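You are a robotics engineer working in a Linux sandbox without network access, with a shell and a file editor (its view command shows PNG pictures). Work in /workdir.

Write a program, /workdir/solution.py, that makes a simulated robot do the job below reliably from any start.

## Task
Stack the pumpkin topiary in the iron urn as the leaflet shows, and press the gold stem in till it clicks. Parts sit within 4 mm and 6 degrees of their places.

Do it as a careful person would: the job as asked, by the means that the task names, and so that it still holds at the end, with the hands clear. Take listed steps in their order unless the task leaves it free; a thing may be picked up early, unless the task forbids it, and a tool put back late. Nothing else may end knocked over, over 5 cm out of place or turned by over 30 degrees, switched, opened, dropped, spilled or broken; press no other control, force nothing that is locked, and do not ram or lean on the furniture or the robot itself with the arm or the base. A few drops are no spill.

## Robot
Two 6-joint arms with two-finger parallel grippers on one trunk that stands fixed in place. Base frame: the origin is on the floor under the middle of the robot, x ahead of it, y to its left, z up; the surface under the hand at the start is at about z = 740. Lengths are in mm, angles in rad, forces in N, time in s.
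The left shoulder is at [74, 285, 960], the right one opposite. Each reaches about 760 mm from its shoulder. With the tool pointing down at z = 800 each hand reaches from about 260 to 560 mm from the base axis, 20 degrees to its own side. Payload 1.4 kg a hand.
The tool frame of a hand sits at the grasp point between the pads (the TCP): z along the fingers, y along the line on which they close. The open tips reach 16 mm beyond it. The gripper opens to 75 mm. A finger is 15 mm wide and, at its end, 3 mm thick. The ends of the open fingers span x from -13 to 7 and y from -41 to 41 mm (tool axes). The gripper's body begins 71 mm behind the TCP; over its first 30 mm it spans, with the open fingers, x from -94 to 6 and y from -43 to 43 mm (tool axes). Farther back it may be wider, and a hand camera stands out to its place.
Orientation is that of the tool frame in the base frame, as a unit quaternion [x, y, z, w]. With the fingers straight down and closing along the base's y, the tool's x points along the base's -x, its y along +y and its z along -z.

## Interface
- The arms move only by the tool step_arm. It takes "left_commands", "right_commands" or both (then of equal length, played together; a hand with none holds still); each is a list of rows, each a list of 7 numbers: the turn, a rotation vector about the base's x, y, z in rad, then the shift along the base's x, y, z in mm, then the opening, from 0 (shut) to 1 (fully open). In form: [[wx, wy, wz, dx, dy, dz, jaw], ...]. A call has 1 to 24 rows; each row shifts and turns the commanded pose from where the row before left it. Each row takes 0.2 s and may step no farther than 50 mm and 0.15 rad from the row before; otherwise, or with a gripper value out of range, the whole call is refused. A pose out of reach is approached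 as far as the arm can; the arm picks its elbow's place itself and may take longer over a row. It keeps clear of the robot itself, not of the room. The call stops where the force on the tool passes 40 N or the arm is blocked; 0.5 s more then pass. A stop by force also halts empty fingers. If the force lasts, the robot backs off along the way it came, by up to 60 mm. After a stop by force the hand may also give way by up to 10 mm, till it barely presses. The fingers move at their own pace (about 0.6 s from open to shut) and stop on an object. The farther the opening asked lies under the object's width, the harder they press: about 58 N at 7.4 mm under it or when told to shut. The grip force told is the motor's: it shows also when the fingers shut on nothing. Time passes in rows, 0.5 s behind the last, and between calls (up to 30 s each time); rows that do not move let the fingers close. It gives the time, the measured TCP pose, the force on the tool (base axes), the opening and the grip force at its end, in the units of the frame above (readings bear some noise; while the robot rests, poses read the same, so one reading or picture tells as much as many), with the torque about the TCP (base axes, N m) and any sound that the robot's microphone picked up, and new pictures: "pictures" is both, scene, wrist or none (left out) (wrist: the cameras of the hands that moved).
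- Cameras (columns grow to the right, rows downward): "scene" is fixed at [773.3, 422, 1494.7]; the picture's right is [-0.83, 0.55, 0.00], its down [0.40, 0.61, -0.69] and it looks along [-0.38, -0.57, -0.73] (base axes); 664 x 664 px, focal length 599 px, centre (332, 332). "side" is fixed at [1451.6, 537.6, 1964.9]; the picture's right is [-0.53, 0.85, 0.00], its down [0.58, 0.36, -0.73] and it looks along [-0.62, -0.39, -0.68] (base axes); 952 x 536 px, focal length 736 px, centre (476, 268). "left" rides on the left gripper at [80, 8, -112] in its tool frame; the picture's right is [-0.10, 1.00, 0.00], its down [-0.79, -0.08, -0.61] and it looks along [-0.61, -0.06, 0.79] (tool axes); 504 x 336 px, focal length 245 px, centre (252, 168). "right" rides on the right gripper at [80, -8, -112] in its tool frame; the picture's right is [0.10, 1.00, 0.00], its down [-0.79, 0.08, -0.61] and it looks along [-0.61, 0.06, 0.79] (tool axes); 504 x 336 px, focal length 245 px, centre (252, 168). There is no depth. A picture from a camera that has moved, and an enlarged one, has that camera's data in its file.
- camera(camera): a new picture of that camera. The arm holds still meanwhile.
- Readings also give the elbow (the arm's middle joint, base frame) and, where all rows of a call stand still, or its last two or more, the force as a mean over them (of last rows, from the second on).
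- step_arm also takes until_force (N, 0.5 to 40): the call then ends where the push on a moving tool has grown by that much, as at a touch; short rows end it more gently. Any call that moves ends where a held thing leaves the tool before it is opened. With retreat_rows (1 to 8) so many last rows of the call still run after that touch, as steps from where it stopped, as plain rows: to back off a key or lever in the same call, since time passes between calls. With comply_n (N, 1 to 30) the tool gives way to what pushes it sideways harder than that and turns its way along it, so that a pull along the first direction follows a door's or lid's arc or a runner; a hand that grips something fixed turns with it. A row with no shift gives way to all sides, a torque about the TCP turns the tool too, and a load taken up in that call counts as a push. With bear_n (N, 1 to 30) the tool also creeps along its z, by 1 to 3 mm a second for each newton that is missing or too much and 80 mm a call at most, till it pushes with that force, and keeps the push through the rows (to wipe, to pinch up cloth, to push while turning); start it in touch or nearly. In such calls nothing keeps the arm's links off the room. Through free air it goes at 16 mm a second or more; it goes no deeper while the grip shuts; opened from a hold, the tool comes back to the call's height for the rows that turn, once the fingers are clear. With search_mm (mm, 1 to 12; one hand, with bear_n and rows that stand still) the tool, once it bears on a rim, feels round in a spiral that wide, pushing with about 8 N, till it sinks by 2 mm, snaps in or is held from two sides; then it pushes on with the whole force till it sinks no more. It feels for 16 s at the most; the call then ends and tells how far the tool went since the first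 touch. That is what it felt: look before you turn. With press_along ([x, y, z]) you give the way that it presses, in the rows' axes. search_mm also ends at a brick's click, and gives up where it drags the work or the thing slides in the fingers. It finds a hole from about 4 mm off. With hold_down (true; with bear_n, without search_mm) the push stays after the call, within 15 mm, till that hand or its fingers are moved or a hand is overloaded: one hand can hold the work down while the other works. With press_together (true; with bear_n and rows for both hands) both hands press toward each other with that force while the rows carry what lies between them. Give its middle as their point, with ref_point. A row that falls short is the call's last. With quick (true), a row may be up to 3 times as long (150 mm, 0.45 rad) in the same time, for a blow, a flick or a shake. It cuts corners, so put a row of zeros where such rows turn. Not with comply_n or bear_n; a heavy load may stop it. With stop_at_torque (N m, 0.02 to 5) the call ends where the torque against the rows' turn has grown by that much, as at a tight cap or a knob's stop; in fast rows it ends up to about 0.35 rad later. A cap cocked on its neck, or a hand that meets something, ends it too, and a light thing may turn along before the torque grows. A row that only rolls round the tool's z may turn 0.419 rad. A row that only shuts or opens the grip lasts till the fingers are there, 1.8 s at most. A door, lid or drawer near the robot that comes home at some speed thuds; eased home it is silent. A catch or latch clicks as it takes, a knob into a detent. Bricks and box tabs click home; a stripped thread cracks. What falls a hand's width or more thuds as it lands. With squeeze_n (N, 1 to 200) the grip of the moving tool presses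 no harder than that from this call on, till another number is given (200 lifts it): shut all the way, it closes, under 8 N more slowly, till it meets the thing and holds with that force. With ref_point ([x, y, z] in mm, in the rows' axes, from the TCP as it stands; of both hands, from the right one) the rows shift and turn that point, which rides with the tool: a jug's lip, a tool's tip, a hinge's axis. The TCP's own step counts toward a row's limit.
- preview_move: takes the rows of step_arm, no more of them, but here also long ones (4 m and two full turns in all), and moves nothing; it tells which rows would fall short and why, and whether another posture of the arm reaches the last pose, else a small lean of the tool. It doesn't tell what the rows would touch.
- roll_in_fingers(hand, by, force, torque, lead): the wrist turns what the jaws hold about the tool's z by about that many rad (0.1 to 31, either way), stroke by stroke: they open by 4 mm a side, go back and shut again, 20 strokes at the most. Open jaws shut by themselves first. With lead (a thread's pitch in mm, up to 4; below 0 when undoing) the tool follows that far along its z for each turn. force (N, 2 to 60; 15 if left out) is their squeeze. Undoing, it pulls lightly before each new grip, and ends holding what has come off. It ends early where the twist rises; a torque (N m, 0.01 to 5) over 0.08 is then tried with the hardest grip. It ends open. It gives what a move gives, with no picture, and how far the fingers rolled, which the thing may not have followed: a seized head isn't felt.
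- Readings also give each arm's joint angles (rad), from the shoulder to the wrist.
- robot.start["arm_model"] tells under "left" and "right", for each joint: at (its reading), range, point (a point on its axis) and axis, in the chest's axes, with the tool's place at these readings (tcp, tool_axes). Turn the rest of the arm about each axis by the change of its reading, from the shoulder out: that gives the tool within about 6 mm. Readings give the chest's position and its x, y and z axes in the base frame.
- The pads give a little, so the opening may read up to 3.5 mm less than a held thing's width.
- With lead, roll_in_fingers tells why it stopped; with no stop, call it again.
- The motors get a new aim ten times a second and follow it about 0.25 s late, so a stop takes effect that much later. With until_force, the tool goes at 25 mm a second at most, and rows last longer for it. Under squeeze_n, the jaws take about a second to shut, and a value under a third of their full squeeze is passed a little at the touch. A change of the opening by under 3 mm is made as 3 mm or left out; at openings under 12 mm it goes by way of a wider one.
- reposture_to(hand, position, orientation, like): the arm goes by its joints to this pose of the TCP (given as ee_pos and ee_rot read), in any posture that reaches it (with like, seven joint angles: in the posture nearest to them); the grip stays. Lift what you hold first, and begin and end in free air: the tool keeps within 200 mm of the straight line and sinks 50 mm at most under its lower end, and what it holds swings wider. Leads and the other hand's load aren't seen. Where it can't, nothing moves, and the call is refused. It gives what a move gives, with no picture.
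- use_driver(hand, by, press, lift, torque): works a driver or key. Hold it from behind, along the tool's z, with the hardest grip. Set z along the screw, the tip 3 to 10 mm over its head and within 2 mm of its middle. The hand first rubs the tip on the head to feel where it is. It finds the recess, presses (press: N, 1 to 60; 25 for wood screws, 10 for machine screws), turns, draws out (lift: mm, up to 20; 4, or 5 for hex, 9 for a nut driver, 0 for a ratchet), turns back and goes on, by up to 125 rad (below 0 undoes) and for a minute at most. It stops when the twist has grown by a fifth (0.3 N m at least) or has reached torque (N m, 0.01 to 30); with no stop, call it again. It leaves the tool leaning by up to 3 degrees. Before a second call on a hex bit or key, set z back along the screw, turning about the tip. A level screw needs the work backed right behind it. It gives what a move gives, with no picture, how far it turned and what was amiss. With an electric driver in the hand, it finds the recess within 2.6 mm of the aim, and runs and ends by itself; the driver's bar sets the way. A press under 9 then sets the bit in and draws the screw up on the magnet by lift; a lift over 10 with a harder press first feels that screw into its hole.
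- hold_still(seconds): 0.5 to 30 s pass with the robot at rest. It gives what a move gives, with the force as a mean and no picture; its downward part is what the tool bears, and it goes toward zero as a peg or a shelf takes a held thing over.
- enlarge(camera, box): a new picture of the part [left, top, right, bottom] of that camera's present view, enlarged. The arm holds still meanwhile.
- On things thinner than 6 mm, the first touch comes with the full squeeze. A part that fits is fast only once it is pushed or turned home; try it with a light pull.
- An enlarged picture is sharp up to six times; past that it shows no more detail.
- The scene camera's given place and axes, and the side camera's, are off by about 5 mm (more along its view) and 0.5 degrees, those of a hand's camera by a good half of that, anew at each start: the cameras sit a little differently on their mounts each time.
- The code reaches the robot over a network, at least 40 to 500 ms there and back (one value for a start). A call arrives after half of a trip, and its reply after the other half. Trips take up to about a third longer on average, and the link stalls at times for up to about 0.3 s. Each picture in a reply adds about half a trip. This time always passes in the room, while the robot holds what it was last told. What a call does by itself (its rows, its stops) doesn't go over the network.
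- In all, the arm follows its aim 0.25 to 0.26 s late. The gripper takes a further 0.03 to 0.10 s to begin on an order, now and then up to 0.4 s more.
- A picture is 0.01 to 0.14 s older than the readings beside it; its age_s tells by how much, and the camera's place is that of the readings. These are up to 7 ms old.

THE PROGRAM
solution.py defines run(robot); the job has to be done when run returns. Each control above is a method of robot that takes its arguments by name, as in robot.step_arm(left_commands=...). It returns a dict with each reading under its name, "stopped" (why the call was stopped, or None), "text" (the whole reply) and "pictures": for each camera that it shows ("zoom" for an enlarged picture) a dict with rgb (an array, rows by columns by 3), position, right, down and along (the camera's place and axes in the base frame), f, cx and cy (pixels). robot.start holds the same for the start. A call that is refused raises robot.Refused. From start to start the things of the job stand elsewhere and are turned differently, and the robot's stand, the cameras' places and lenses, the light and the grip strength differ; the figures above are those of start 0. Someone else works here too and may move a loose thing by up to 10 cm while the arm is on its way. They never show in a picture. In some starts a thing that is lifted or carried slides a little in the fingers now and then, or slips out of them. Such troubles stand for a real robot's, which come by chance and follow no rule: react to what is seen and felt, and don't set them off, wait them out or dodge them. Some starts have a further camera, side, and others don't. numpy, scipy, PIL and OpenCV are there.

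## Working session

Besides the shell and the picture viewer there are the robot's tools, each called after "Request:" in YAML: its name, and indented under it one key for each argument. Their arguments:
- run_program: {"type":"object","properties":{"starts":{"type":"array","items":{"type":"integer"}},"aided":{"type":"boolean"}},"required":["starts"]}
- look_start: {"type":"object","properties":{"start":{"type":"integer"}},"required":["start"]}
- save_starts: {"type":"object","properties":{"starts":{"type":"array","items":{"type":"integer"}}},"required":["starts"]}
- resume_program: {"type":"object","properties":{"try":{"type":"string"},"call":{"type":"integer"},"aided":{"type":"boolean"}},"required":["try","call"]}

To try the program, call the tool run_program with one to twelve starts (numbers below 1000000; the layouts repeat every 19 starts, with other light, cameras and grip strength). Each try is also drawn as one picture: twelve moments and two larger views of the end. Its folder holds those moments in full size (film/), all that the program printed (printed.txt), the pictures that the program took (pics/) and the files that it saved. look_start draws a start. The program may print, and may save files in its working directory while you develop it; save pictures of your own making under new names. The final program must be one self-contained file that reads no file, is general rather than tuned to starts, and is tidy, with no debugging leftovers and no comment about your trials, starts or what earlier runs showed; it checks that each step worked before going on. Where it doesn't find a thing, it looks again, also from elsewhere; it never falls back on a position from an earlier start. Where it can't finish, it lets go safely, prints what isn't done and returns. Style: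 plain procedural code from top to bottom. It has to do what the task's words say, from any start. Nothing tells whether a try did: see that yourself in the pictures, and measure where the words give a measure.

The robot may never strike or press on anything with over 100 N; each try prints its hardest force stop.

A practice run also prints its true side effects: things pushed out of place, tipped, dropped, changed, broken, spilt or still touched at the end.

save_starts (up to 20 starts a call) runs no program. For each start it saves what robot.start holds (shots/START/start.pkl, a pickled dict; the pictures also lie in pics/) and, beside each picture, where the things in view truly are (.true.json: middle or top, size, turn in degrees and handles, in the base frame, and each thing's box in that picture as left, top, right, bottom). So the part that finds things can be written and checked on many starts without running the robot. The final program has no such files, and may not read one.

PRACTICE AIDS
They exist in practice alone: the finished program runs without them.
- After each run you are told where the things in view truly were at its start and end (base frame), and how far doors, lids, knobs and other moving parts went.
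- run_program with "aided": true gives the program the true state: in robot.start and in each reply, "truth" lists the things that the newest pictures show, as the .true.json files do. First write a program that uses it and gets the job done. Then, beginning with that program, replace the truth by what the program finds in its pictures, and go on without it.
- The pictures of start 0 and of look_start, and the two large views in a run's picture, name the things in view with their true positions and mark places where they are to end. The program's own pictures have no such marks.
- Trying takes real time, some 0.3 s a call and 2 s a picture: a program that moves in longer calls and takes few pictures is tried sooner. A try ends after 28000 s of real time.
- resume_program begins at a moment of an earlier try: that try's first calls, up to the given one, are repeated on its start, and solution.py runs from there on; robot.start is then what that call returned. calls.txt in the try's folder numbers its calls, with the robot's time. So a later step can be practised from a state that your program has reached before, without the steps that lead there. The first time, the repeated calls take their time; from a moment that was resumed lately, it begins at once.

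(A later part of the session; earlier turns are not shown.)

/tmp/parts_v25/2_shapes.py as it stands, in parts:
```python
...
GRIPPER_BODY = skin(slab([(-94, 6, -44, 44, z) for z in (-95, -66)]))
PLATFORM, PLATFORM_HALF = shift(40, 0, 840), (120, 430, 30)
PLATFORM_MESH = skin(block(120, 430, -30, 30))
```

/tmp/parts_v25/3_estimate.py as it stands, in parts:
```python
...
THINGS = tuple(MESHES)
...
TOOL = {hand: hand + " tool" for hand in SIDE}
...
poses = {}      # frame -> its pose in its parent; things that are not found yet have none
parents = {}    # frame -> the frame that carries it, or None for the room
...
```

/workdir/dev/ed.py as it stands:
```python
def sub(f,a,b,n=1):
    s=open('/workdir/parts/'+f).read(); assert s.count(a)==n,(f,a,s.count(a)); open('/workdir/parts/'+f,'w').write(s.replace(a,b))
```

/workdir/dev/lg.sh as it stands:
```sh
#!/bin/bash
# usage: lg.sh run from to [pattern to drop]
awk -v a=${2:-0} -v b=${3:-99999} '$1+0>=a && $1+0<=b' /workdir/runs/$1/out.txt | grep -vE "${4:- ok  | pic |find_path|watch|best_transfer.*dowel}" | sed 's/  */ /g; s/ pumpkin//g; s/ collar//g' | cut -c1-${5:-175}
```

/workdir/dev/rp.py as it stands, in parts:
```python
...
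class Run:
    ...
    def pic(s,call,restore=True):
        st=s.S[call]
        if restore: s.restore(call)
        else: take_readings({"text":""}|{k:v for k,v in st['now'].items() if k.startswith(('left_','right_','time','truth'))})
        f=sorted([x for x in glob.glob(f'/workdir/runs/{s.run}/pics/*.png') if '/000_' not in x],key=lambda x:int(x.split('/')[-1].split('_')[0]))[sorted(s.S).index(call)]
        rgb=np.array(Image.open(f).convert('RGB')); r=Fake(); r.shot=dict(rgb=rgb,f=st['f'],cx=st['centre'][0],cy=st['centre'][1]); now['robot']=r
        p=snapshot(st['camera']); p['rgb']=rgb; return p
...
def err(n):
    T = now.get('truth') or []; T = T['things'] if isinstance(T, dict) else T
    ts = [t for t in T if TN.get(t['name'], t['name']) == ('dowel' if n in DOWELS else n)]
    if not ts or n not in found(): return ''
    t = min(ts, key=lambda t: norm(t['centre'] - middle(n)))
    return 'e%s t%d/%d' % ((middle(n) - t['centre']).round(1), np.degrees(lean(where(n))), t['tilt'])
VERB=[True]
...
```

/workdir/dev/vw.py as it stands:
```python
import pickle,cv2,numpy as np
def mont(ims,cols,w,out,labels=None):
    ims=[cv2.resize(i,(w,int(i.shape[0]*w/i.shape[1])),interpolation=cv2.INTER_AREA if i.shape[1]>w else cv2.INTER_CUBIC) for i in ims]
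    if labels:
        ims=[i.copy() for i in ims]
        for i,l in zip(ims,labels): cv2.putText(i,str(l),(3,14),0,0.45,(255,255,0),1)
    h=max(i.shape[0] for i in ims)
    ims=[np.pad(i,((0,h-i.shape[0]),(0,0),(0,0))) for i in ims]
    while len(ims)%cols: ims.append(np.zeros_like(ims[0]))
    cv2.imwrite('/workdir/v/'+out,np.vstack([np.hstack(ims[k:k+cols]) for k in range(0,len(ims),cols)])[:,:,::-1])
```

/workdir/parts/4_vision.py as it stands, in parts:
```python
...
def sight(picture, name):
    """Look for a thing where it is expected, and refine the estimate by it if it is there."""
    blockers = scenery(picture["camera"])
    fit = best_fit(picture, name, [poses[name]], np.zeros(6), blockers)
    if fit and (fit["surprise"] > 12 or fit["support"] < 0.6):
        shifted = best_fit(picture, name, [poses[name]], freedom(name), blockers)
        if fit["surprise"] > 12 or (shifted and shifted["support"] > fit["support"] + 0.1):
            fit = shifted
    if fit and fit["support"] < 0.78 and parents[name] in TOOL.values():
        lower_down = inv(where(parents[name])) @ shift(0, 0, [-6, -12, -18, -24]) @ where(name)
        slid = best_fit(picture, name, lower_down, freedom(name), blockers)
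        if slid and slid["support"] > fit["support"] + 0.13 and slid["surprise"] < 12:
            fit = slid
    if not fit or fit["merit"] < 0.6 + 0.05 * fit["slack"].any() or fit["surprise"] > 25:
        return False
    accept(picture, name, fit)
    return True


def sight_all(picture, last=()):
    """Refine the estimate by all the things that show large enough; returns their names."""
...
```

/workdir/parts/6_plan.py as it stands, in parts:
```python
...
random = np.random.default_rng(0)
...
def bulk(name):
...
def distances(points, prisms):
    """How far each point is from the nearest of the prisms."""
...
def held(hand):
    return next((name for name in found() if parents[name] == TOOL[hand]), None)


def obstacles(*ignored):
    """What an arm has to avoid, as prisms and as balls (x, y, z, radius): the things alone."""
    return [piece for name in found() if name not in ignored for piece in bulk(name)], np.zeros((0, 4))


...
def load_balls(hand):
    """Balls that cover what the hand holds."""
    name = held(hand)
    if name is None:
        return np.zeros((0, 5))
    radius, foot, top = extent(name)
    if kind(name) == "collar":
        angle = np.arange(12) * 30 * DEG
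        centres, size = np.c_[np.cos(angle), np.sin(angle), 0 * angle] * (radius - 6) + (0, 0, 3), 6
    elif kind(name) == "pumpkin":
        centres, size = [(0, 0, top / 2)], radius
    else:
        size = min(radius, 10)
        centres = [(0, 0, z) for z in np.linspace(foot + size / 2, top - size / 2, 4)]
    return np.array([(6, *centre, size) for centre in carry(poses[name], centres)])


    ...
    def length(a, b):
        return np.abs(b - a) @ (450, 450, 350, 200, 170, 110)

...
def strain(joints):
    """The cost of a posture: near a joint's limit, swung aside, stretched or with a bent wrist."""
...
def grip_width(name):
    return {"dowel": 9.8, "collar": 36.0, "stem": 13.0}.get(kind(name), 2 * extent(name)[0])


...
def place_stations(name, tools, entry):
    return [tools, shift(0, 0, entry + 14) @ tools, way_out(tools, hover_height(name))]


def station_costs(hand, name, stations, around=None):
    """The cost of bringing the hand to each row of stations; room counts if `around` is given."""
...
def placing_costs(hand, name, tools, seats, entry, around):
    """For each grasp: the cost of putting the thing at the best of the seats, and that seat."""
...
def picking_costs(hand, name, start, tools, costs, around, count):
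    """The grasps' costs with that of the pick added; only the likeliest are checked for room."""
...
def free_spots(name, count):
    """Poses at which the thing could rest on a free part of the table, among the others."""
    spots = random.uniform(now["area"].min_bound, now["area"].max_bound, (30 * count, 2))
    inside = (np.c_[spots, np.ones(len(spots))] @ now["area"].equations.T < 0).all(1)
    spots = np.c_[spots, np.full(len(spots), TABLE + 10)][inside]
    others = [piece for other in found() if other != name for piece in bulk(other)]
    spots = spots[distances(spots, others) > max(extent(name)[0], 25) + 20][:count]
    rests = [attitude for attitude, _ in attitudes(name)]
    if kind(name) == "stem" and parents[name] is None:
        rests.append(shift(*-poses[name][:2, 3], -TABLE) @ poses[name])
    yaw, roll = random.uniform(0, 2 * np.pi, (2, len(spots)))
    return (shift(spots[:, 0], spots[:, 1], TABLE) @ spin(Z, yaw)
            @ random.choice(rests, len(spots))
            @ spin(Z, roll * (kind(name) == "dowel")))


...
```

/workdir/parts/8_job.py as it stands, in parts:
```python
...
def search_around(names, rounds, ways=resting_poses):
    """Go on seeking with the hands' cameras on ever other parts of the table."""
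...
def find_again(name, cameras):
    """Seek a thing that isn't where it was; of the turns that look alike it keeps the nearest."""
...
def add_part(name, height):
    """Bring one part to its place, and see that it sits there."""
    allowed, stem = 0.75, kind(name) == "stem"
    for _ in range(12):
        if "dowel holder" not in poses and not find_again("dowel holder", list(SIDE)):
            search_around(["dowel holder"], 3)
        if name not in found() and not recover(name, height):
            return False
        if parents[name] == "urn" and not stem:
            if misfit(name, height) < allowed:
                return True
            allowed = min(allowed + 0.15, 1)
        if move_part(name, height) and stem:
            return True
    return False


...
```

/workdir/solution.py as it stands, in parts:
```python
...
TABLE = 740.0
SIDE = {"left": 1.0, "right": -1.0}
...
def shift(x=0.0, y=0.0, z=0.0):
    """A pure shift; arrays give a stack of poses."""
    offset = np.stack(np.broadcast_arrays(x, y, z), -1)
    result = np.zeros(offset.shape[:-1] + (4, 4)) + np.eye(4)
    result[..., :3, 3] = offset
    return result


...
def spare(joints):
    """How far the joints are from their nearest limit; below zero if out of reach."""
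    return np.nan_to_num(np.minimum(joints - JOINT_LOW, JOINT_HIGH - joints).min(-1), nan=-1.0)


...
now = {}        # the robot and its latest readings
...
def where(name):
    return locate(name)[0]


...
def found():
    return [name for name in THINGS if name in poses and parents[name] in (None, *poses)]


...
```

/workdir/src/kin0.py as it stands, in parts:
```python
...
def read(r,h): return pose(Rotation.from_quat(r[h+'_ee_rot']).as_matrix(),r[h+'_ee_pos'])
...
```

Request:
resume_program:
  try: "025_start84"
  call: 195
  aided: true

```text
start 84: the program ran to its end; ended at 371 s after 41 calls; force stops 0; side effects: none; picture: runs/032_start84/film.png
truly, at the start (base frame, mm): iron topiary urn middle [352.0, 31.0, 789.0], turned 104.0 degrees; dowel middle [324.0, -91.0, 769.0], turned -80.0 degrees; red leaf collar middle [390.0, 205.0, 747.0], turned 67.0 degrees; large orange stacking pumpkin middle [619.0, -151.0, 766.0], turned -87.0 degrees; dowel middle [334.0, -145.0, 769.0], turned -80.0 degrees; yellow leaf collar middle [359.0, 467.0, 747.0], turned 40.0 degrees; medium white stacking pumpkin middle [580.0, 88.0, 763.0], turned -176.0 degrees; dowel middle [344.0, -200.0, 769.0], turned -80.0 degrees; brown leaf collar middle [572.0, 295.0, 747.0], turned -98.0 degrees; small green stacking pumpkin middle [531.0, 18.0, 760.0], turned 4.0 degrees; gold stem middle [272.0, -117.0, 748.0], turned 88.0 degrees; dowel holder middle [334.0, -145.0, 751.0], turned -80.0 degrees; stem rest middle [410.0, -230.0, 748.0], turned -90.0 degrees
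truly, at the end (base frame, mm): iron topiary urn middle [352.0, 31.0, 789.0], turned 104.0 degrees; dowel middle [322.0, -92.0, 769.0], turned -81.0 degrees; red leaf collar middle [352.0, 31.0, 845.0], turned 73.0 degrees; large orange stacking pumpkin middle [352.0, 31.0, 878.0], turned -95.0 degrees; yellow leaf collar middle [359.0, 467.0, 747.0], turned 40.0 degrees; medium white stacking pumpkin middle [580.0, 88.0, 763.0], turned -176.0 degrees; dowel middle [353.0, 31.0, 909.0], turned -65.0 degrees; brown leaf collar middle [572.0, 295.0, 747.0], turned -98.0 degrees; small green stacking pumpkin middle [531.0, 18.0, 760.0], turned 4.0 degrees; gold stem middle [272.0, -117.0, 748.0], turned 88.0 degrees; dowel holder middle [331.0, -146.0, 751.0], turned -81.0 degrees; stem rest middle [410.0, -230.0, 748.0], turned -90.0 degrees
match 1.6704699910720426
insert True
/workdir/runs/025_start84/states.pkl 195 ('second dowel', 145.5) True
```

```bash
cd /workdir && dev/lg.sh 028_start86 440 860 " ok  (urn|red|yel|bro|whi|gre|ora|stem|gold|dowel h|middle|second)|NO  (urn|red|yel|bro|whi|gre|ora|stem|gold|middle|second)| pic |find_path|watch|best_|step|travel|seek" 130 | head -90
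```

```text
 448.6 > recover third dowel 205.50
 448.6 > find_again third dowel (left, right)
 448.6 < find_again = True 
 448.6 ok third dowel sup 0.64 col 0.62 sur 7.0 sh 0.84 e[ 3.7 -6.6 4.8] t99/90
 448.6 ok third dowel + sup 0.44 col 0.53 sur 18.8 sh 0.46 e[ 2.7 -4.7 0.1] t95/90
 448.6 NO dowel holder + sup 0.80 col 0.95 sur 53.7 sh 0.80 e[ 3.5 -4.3 -0.2] t0/0
 448.6 ok third dowel + sup 0.91 col 0.96 sur 7.0 sh 1.00 e[ 1.6 1.2 -0.4] t96/90
 448.6 < recover = True 
 448.6 > pick right third dowel P[ -2. -12.7 43.1]/110/81
 465.4 - set_jaw right 18.80 = None tcp [ 452.1 -185.7 1011.6] F [-0.3, -0.4, 1.0] open 17.7 
 470.2 ok third dowel + sup 0.95 col 0.60 sur 30.1 sh 1.00 e[ 4.2 -2.9 -0.7] t86/90
 471.3 - reach right P[ 311.9 -177.7 805.4]/164/-169 4 = True miss [ 3.6 0.2 2.5 0.7 -1. 0.3] 
 473.4 - reach right P[ 318.7 -177. 778.4]/164/-169 2 = True miss [-0.2 0.9 0.1 -0.4 0.3 0. ] 
 473.4 ok third dowel sup 0.95 col 0.57 sur 11.9 sh 1.00 e[ 3.8 -3.8 -0.4] t86/90
 473.4 - has_room right third dowel P[ 318. -177.5 758.5]/163/-169 = False 
 475.9 - reach right P[ 311. -177.6 805.5]/163/-169 3 = True miss [-0. -0.7 -0.1 0.3 -0.2 -0.2] 
 475.9 < pick = False 
 480.8 > pick right third dowel P[-2.1 13. 41.8]/100/99
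 480.8 - set_jaw right 18.80 = None tcp [ 444.7 -179.3 1012.2] F [0.7, 0.7, -0.6] open 17.7 
 511.9 ok third dowel + sup 0.94 col 0.93 sur 3.6 sh 1.00 e[ 2.5 -3.9 0.2] t93/90
 513.0 - reach right P[ 359.1 -167.7 804.6]/166/-170 4 = True miss [ 0. 0.2 0.6 0.2 -0.3 0.1] 
 514.5 - reach right P[ 354. -170.5 777.3]/166/-170 2 = True miss [-0.5 -1. -1.3 -0.1 -0.1 0.2] 
 514.5 ok third dowel + sup 0.97 col 0.94 sur 0.5 sh 1.00 e[ 2.5 -3.9 0.3] t92/90
 516.0 - reach right P[ 353.9 -170.3 757.5]/166/-171 = False miss [ -1.5 -1.4 -16.8 -0.3 0.1 -0. ] 
 518.8 - reach right P[ 358.8 -167.1 804.8]/166/-171 3 = True miss [ 0.2 0.5 -0.1 0.2 0.1 -0.3] 
 518.8 < pick = False 
 525.4 > pick right third dowel P[-2. 12.4 44.1]/110/99
 525.4 - set_jaw right 18.80 = None tcp [ 393.7 -193.7 1005.2] F [0.3, 1.3, 0.2] open 17.7 
 558.5 ok third dowel + sup 0.96 col 0.95 sur 1.1 sh 1.00 e[ 2.3 -3.9 0.6] t92/90
 558.5 - reach right P[ 364.6 -165.4 803. ]/156/-172 4 = True miss [-0.5 1.9 -1.2 -1.8 0.2 -0.2] 
 560.2 - reach right P[ 355.9 -169.7 777. ]/156/-172 2 = True miss [-0.6 -0.9 -1.6 -0. -0.2 -0. ] 
 560.2 ok third dowel sup 0.94 col 0.90 sur 1.8 sh 1.00 e[ 2.4 -3.8 0.5] t92/90
 561.8 - reach right P[ 356. -169.3 756.8]/156/-173 = False miss [ 0.4 -0.4 -16.2 0.3 -0.5 -0.1] 
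 564.5 - reach right P[ 364.6 -164.4 802.7]/156/-173 3 = True miss [ 0.3 1.3 2.5 0.3 -0.3 0. ] 
 564.5 < pick = False 
 571.5 > pick right third dowel P[-3.7 11.4 45.2]/115/108
 571.5 - set_jaw right 18.80 = None tcp [ 407.2 -195.8 1011.6] F [0.7, -0.5, -0.1] open 17.7 
 606.1 ok third dowel + sup 0.93 col 0.97 sur 1.8 sh 1.00 e[ 2.4 -3.7 0.7] t92/90
 606.1 - reach right P[ 368.6 -170.8 801.8]/152/-168 4 = True miss [-1.5 -1.9 -1.7 2.3 1.2 -0.6] 
 607.8 - reach right P[ 357.4 -171.4 776.6]/152/-168 2 = True miss [ 0.6 -0.1 -2.4 0.8 -0. -0. ] 
 607.8 ok third dowel sup 0.92 col 0.97 sur 6.2 sh 0.95 e[ 2.5 -3.9 0.7] t92/90
 609.3 - reach right P[ 357.5 -172. 756.7]/152/-167 = False miss [ 0.5 -0.5 -18.6 -0.3 -1.1 0.5] 
 613.2 - reach right P[ 368.8 -172.1 801.9]/152/-167 3 = True miss [-1.1 0.5 15. -0.2 0.8 -0.2] 
 613.2 < pick = False 
 620.3 > pick right third dowel P[-2. 12.4 44.1]/110/99
 620.3 - set_jaw right 18.80 = None tcp [ 435. -176.1 1016. ] F [0.8, 0.5, 0.1] open 17.7 
 653.0 ok third dowel sup 0.97 col 0.96 sur 0.7 sh 1.00 e[ 2.5 -3.9 0.8] t92/90
 653.0 - reach right P[ 364.7 -166.7 803.5]/157/-171 4 = True miss [-1.3 1.3 -1.6 -1.3 0. -0.5] 
 655.5 - reach right P[ 356. -170.1 777.4]/157/-171 2 = True miss [ 0.1 -0.2 0.5 0.1 -0.1 0.1] 
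 655.5 ok third dowel + sup 0.96 col 0.96 sur 0.8 sh 1.00 e[ 2.5 -3.9 0.8] t92/90
 657.0 - reach right P[ 356.1 -169.9 757.3]/157/-172 = False miss [ 0.6 -0.1 -16.4 -0.3 -0.3 0.2] 
 660.4 - reach right P[ 364.7 -166.1 803.4]/157/-172 3 = True miss [-1.4 -0.2 -2.6 0.1 0.1 -0. ] 
 660.4 < pick = False 
 667.6 > pick right third dowel P[-3.7 11.4 45.2]/115/108
 667.6 - set_jaw right 18.80 = None tcp [ 432.1 -164. 999.6] F [0.8, 0.0, -0.5] open 17.7 
 699.8 ok third dowel + sup 0.88 col 0.96 sur 1.3 sh 1.00 e[ 2.6 -3.8 0.8] t92/90
 699.8 - reach right P[ 368.8 -171.8 802.1]/152/-167 4 = True miss [ 0.4 -0.2 -1.9 1.2 0.9 -0.5] 
 701.5 - reach right P[ 357.5 -171.9 776.9]/152/-167 2 = True miss [-0.5 -0.2 -2.2 0.7 -0.1 -0. ] 
 701.5 ok third dowel sup 0.88 col 0.97 sur 1.5 sh 1.00 e[ 2.5 -3.7 0.8] t92/90
 703.0 - reach right P[ 357.6 -172. 756.9]/152/-167 = False miss [ 0. 0.4 -17.6 0.7 -0.4 -0. ] 
 706.5 - reach right P[ 368.8 -172.4 802.1]/152/-167 3 = True miss [-0.1 -0.4 -0.7 -0. -0. 0. ] 
 706.5 < pick = False 
 712.9 > pick left third dowel P[ 0. 13.4 40.9]/100/-90
 741.1 - set_jaw left 18.80 = None tcp [ 424.3 185.2 1011.8] F [0.8, 0.4, 0.0] open 19.0 
 749.9 ok third dowel sup 0.95 col 0.64 sur 9.5 sh 1.00 e[ 3. -3.6 1. ] t91/90
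 749.9 - reach left P[ 357. -163.7 805.7]/164/8 4 = True miss [-0.2 1.3 -4.8 1.3 -0.6 -0.6] 
 751.6 - reach left P[ 353. -169. 778.6]/164/8 2 = True miss [-0.5 -0.7 0. 0.1 -0.3 0.1] 
 751.6 ok third dowel sup 0.96 col 0.59 sur 6.5 sh 1.00 e[ 3.2 -3.6 1.2] t91/90
 755.8 - reach left P[ 353.1 -169.1 759. ]/165/9 = False miss [-5.4 2.3 -4.8 0.4 1. -0.4] 
 758.7 - reach left P[ 356.9 -164. 806.1]/165/9 3 = True miss [ 1.6 1.3 -1.4 -0.1 -0.2 0.4] 
 758.7 < pick = False 
 764.9 > pick left third dowel P[ 0. 13.5 39.5]/90/90
 764.9 - set_jaw left 18.80 = None tcp [ 416. 168. 1014.2] F [0.4, -0.3, -0.1] open 19.0 
 800.3 ok third dowel sup 0.81 col 0.81 sur 3.6 sh 1.00 e[ 3.9 -3.7 1. ] t91/90
 800.3 - reach left P[ 351.4 -164.9 806.5]/169/-170 4 = True miss [-1. 0.1 -4. -0.1 0.8 -0. ] 
 803.0 - reach left P[ 351.6 -169.4 778.9]/169/-170 2 = True miss [-0. 0.6 2. -0.1 -0. 0. ] 
 803.0 ok third dowel + sup 0.94 col 0.75 sur 12.4 sh 1.00 e[ 3.8 -5. 1.3] t91/90
 805.8 - reach left P[ 351.4 -170.3 759.1]/168/-169 = True miss [ 0.2 0.2 -0.3 0.2 -0.1 0.1] 
 807.7 - set_jaw left 0 = None tcp [ 352.6 -173.3 759.2] F [1.2, -1.7, 0.5] open 8.6 
 812.4 - reach left P[ 352.1 -168.1 806.7]/168/-169 3 = True miss [-0.8 0.6 -2.9 0.2 0.1 0.1] 
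 812.4 < pick = True 
 812.4 > lay_down left third dowel P[387.3 3.7 744.9]/90/157
 815.8 ok third dowel sup 0.96 col 0.72 sur 2.4 sh 0.80 e[ 4.4 -2.8 2.2] t92/90
 818.0 - reach left P[404.3 40.8 767. ]/174/-113 2 = True miss [-1.1 0.4 -0.5 0.1 0.4 -0.4] 
 818.0 > lower left third dowel P[387.3 3.7 744.9]/90/157 -9
 822.9 < lower = None off [ 0.2 -0.6 0.1 -0.2 -0.1 -0.3] 
 824.5 - set_jaw left 18.80 = None tcp [404.7 40.3 757.5] F [-0.3, 0.4, 2.6] open 18.5 
 827.4 - reach left P[406.2 38.4 805.4]/174/-113 3 = True miss [-0.1 -0.5 1.3 -0.1 -0.2 -0.2] 
 827.4 ok third dowel + sup 0.87 col 0.69 sur 3.9 sh 1.00 e[ 3.3 -1.9 -1.4] t94/90
 827.4 < lay_down = True 
```

```bash
cd /workdir && nproc && cat > dev/slid.py <<'E'
import os; os.environ['OMP_NUM_THREADS']=os.environ['OPENBLAS_NUM_THREADS']='1'
import sys
exec(open('/workdir/dev/rp.py').read()); VERB[0]=None
_acc=accept; N=[0,0]
def accept(p,n,f):
    if parents.get(n) in TOOL.values():
        N[0]+=1
        if norm(f['guess'][:3,3]-poses[n][:3,3])>1:
            before=err(n); _acc(p,n,f); print(run,c,p['camera'],n,'sup %.2f'%f['support'],before,'->',err(n),'urn',err('urn')); return
    _acc(p,n,f)
for run in sys.argv[1:]:
    R=Run(run)
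    for c in sorted(R.S):
        st=R.S[c]; h=[n for n in THINGS if n in st['poses'] and st['parents'][n] in TOOL.values()]
        if h: p=R.pic(c); sight_all(p,h)
print(N)
E
ls runs | grep -E "^(020|025)" | xargs -P 4 -n 6 python dev/slid.py 2>&1 | cut -c1-190
```

```text
2
025_start84 195 right second dowel sup 0.88 e[-3.8  8.9 17.6] t0/1 -> e[-2.6 10.4 -0.3] t1/1 urn e[-3.6 10.7 -0.1] t0/0
025_start84 196 left second dowel sup 0.92 e[-2.6  9.8 16.9] t3/1 -> e[-3.7 10.4 -0.1] t1/1 urn e[-3.6 10.7 -0.1] t0/0
025_start84 204 right second dowel sup 0.81 e[-5.6  8.9 15.6] t0/7 -> e[-5.6  8.6  1.6] t4/7 urn e[-3.6 10.7 -0.1] t0/0
025_start84 230 right second dowel sup 0.98 e[-2.5 11.5  5.3] t0/3 -> e[-1.8 11.3 -0.8] t2/3 urn e[-3.1  8.9 -0. ] t0/0
025_start84 236 right second dowel sup 0.98 e[-4.2 10.4  6. ] t0/3 -> e[-3.7 10.9 -0. ] t3/3 urn e[-3.2  8.7 -0. ] t0/0
025_start86 259 right yellow collar sup 0.65 e[ 4.  -5.8 -0.7] t0/0 -> e[ 4.5 -2.9 -1.8] t11/0 urn e[ 3.5 -4.1  0.1] t0/0
025_start94 45 scene middle dowel sup 0.92 e[-2.5 -1.6  0. ] t1/1 -> e[-0.4 -0.5 -3.9] t1/1 urn e[-1.8 -3.3  0. ] t0/0
[177, 0]
025_start76 481 left green pumpkin sup 0.91 e[-2.7  0.7 -0.1] t1/1 -> e[-3.5  1.9 -0.3] t1/1 urn e[-3.6 -0.3  0. ] t0/0
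025_start76 487 left green pumpkin sup 0.89 e[-2.3  0.6 -0.1] t0/1 -> e[-2.6  1.5 -0.1] t0/1 urn e[-3.6 -0.3  0. ] t0/0
[192, 0]
020_start72 345 right white pumpkin sup 0.78 e[-5.6 -1.8 -0.9] t0/1 -> e[-6.  -2.7 -1.2] t1/1 urn e[-5.7 -1.3 -0. ] t0/0
020_start73 397 right brown collar sup 0.60 e[-4.6  5.3 -0.4] t0/0 -> e[-3.2  7.6 -0.9] t3/0 urn e[-4.5  5.7  0.1] t0/0
[325, 0]
020_start57 455 left green pumpkin sup 0.91 e[ 0.1  2.3 -0. ] t2/2 -> e[-1.   2.1  0.6] t3/2 urn e[-0.8  2.1  0.2] t0/0
020_start58 48 left middle dowel sup 0.76 e[ 5.7 -8.7 -0. ] t1/1 -> e[ 6.4 -8.8 -2. ] t2/1 urn e[ 7.2 -7.6  0.1] t0/0
[346, 0]
```

```bash
cd /workdir && cat > /tmp/e1.py <<'E'
exec(open('dev/ed.py').read())
sub('4_vision.py','[-6, -12, -18, -24]','[-9, -15, -21]')
sub('4_vision.py','''slid["support"] > fit["support"] + 0.13 and slid["surprise"] < 12:''','''slid["support"] > max(fit["support"] + 0.13, 0.8) and slid["surprise"] < 8:''')
E
python /tmp/e1.py; ls runs | grep -E "^(020|025)" | xargs -P 2 -n 12 python dev/slid.py 2>&1 | cut -c1-190; awk 'length>100 {print FILENAME": "FNR": "$0}' parts/*.py
```

```text
025_start84 195 right second dowel sup 0.88 e[-3.8  8.9 17.6] t0/1 -> e[-1.7 11.3 -1.5] t2/1 urn e[-3.6 10.7 -0.1] t0/0
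025_start84 196 left second dowel sup 0.91 e[-2.6  9.8 16.9] t3/1 -> e[-3.4  9.6  0.9] t2/1 urn e[-3.6 10.7 -0.1] t0/0
025_start84 204 right second dowel sup 0.83 e[-5.6  8.9 15.6] t0/7 -> e[-4.9  9.4  0.6] t4/7 urn e[-3.6 10.7 -0.1] t0/0
025_start84 230 right second dowel sup 0.98 e[-2.5 11.5  5.3] t0/3 -> e[-1.2 12.2 -2. ] t2/3 urn e[-3.1  8.9 -0. ] t0/0
025_start84 236 right second dowel sup 0.98 e[-4.2 10.4  6. ] t0/3 -> e[-2.9 12.  -1.5] t2/3 urn e[-3.2  8.7 -0. ] t0/0
[369, 0]
[670, 0]
parts/6_plan.py: 15:     return inv(frame @ shift(0, 0, (bottom + top) / 2)), (half_x, half_y, (top - bottom) / 2, radius)
parts/6_plan.py: 48:     return [piece for name in found() if name not in ignored for piece in bulk(name)], np.zeros((0, 4))
parts/6_plan.py: 132:     vias += random.normal((0, -0.2, 0, 0, 0, 0), 0.4, (1500, 6)) * random.uniform(0.15, 1.3, (1500, 1))
parts/6_plan.py: 140:             near = tree[:1] + sorted(tree[1:], key=lambda path: length(path[-1], via))[:2 * (count > 60)]
parts/6_plan.py: 176:     costs = strain(joints) + norm(ray, axis=1) / 400 + spots[:, 2] / 500 + np.maximum(-aside, 0) / 100
parts/6_plan.py: 301:     rough = [station_costs(hand, name, place_stations(name, frame @ tools, entry)) for frame in frames]
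parts/6_plan.py: 327:     return np.r_[exact, tilted, turned], np.repeat([0, 2, 6], [len(exact), len(tilted), len(turned)])
parts/6_plan.py: 354:             total = picking[usable] + placing_costs(hand, name, tools[usable], seats, entry, around)[0]
parts/6_plan.py: 368:             onward[i] = picking_costs(hand, name, spot, tools, costs, around, 40).min(initial=onward[i])
parts/7_move.py: 42:             rows = 8 * np.maximum(norm(steps[:, :3], axis=1) / 26, norm(steps[:, 3:], axis=1) / 0.09)
parts/7_move.py: 95:     return name is not None and 0.6 * grip_width(name) < now[hand + "_opening"] < grip_width(name) + 7
parts/8_job.py: 72:     """The urn's moss, by which it is sought, may be covered: look for the stack near where it was."""
parts/8_job.py: 232:     free = (np.minimum(room, centres[..., Z] - balls[:, 4] - TABLE).min(1) > 3) & (spare(joints) > 0)
parts/8_job.py: 243:             seats = shift(0, 0, drop) @ spots, norm(spots[:, :3, 3] - where(name)[:3, 3], axis=1) / 300
parts/8_job.py: 244:             cost, seat = placing_costs(hand, name, inv(poses[name])[None], seats, 16, obstacles(name))
```

```bash
cd /workdir && cat > /tmp/e1.py <<'E'
exec(open('dev/ed.py').read())
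P='6_plan.py'
sub(P,'''    return inv(frame @ shift(0, 0, (bottom + top) / 2)), (half_x, half_y, (top - bottom) / 2, radius)''',
'''    half_z = (top - bottom) / 2
    return inv(frame @ shift(0, 0, bottom + half_z)), (half_x, half_y, half_z, radius)''')
sub(P,'''    return [piece for name in found() if name not in ignored for piece in bulk(name)], np.zeros((0, 4))''',
'''    prisms = [piece for name in found() if name not in ignored for piece in bulk(name)]
    return prisms, np.zeros((0, 4))''')
sub(P,'''    vias += random.normal((0, -0.2, 0, 0, 0, 0), 0.4, (1500, 6)) * random.uniform(0.15, 1.3, (1500, 1))''',
'''    scatter = random.normal((0, -0.2, 0, 0, 0, 0), 0.4, (1500, 6))
    vias += scatter * random.uniform(0.15, 1.3, (1500, 1))''')
sub(P,'''            near = tree[:1] + sorted(tree[1:], key=lambda path: length(path[-1], via))[:2 * (count > 60)]
''','''            branches = sorted(tree[1:], key=lambda path: length(path[-1], via))
            near = tree[:1] + (branches[:2] if count > 60 else [])
''')
sub(P,'''    costs = strain(joints) + norm(ray, axis=1) / 400 + spots[:, 2] / 500 + np.maximum(-aside, 0) / 100
''','''    costs = strain(joints) + norm(ray, axis=1) / 400 + spots[:, 2] / 500
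    costs += np.maximum(-aside, 0) / 100
''')
sub(P,'''    rough = [station_costs(hand, name, place_stations(name, frame @ tools, entry)) for frame in frames]
''','''    rough = [station_costs(hand, name, place_stations(name, frame @ tools, entry))
             for frame in frames]
''')
sub(P,'''    return np.r_[exact, tilted, turned], np.repeat([0, 2, 6], [len(exact), len(tilted), len(turned)])''',
'''    costs = np.repeat([0, 2, 6], [len(exact), len(tilted), len(turned)])
    return np.r_[exact, tilted, turned], costs''')
sub(P,'''            total = picking[usable] + placing_costs(hand, name, tools[usable], seats, entry, around)[0]
''','''            placing = placing_costs(hand, name, tools[usable], seats, entry, around)[0]
            total = picking[usable] + placing
''')
sub(P,'''            onward[i] = picking_costs(hand, name, spot, tools, costs, around, 40).min(initial=onward[i])
''','''            picking = picking_costs(hand, name, spot, tools, costs, around, 40)
            onward[i] = picking.min(initial=onward[i])
''')
sub(P,'''    others = [piece for other in found() if other != name for piece in bulk(other)]
    spots = spots[distances(spots, others) > max''','''    spots = spots[distances(spots, obstacles(name)[0]) > max''')
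M='7_move.py'
sub(M,'''            rows = 8 * np.maximum(norm(steps[:, :3], axis=1) / 26, norm(steps[:, 3:], axis=1) / 0.09)
            share = (1 - np.cos(np.linspace(0, np.pi, int(rows.max()) + 3)[1:, None])) / 2
''','''            rows = 8 * (norm(steps.reshape(-1, 2, 3), axis=2) / (26, 0.09)).max()
            share = (1 - np.cos(np.linspace(0, np.pi, int(rows) + 3)[1:, None])) / 2
''')
sub(M,'''    name = held(hand)
    return name is not None and 0.6 * grip_width(name) < now[hand + "_opening"] < grip_width(name) + 7''',
'''    name, opening = held(hand), now[hand + "_opening"]
    return name is not None and 0.6 * grip_width(name) < opening < grip_width(name) + 7''')
J='8_job.py'
sub(J,'''"""The urn's moss, by which it is sought, may be covered: look for the stack near where it was."""''',
'''"""The urn is sought by its moss; once that is covered, seek the stack near where it was."""''')
sub(J,'''    free = (np.minimum(room, centres[..., Z] - balls[:, 4] - TABLE).min(1) > 3) & (spare(joints) > 0)
''','''    room = np.minimum(room, centres[..., Z] - balls[:, 4] - TABLE).min(1)
    free = (room > 3) & (spare(joints) > 0)
''')
sub(J,'''            seats = shift(0, 0, drop) @ spots, norm(spots[:, :3, 3] - where(name)[:3, 3], axis=1) / 300
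            cost, seat = placing_costs(hand, name, inv(poses[name])[None], seats, 16, obstacles(name))
''','''            far = norm(spots[:, :3, 3] - where(name)[:3, 3], axis=1) / 300
            cost, seat = placing_costs(hand, name, inv(poses[name])[None],
                                       (shift(0, 0, drop) @ spots, far), 16, obstacles(name))
''')
sub(J,'''        if "dowel holder" not in poses and not find_again("dowel holder", list(SIDE)):
            search_around(["dowel holder"], 3)
        if name not in found() and''','''        if "dowel holder" not in poses and not find_again("dowel holder", list(SIDE)):
            if search_around(["dowel holder"], 3):
                return False
        if name not in poses and''')
sub('2_shapes.py','PLATFORM, PLATFORM_HALF = shift(40, 0, 840), (120, 430, 30)','PLATFORM = shift(40, 0, 840)')
E
grep -n PLATFORM_HALF parts/*.py; python /tmp/e1.py; awk 'length>100 {print FILENAME": "FNR": "$0}' parts/*.py; ./mk.sh; python -m pyflakes solution.py 2>&1 | head; ./mk.sh hooks drop; python -c "import solution"
```

```text
parts/2_shapes.py:147:PLATFORM, PLATFORM_HALF = shift(40, 0, 840), (120, 430, 30)
python3.13: No module named pyflakes
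```

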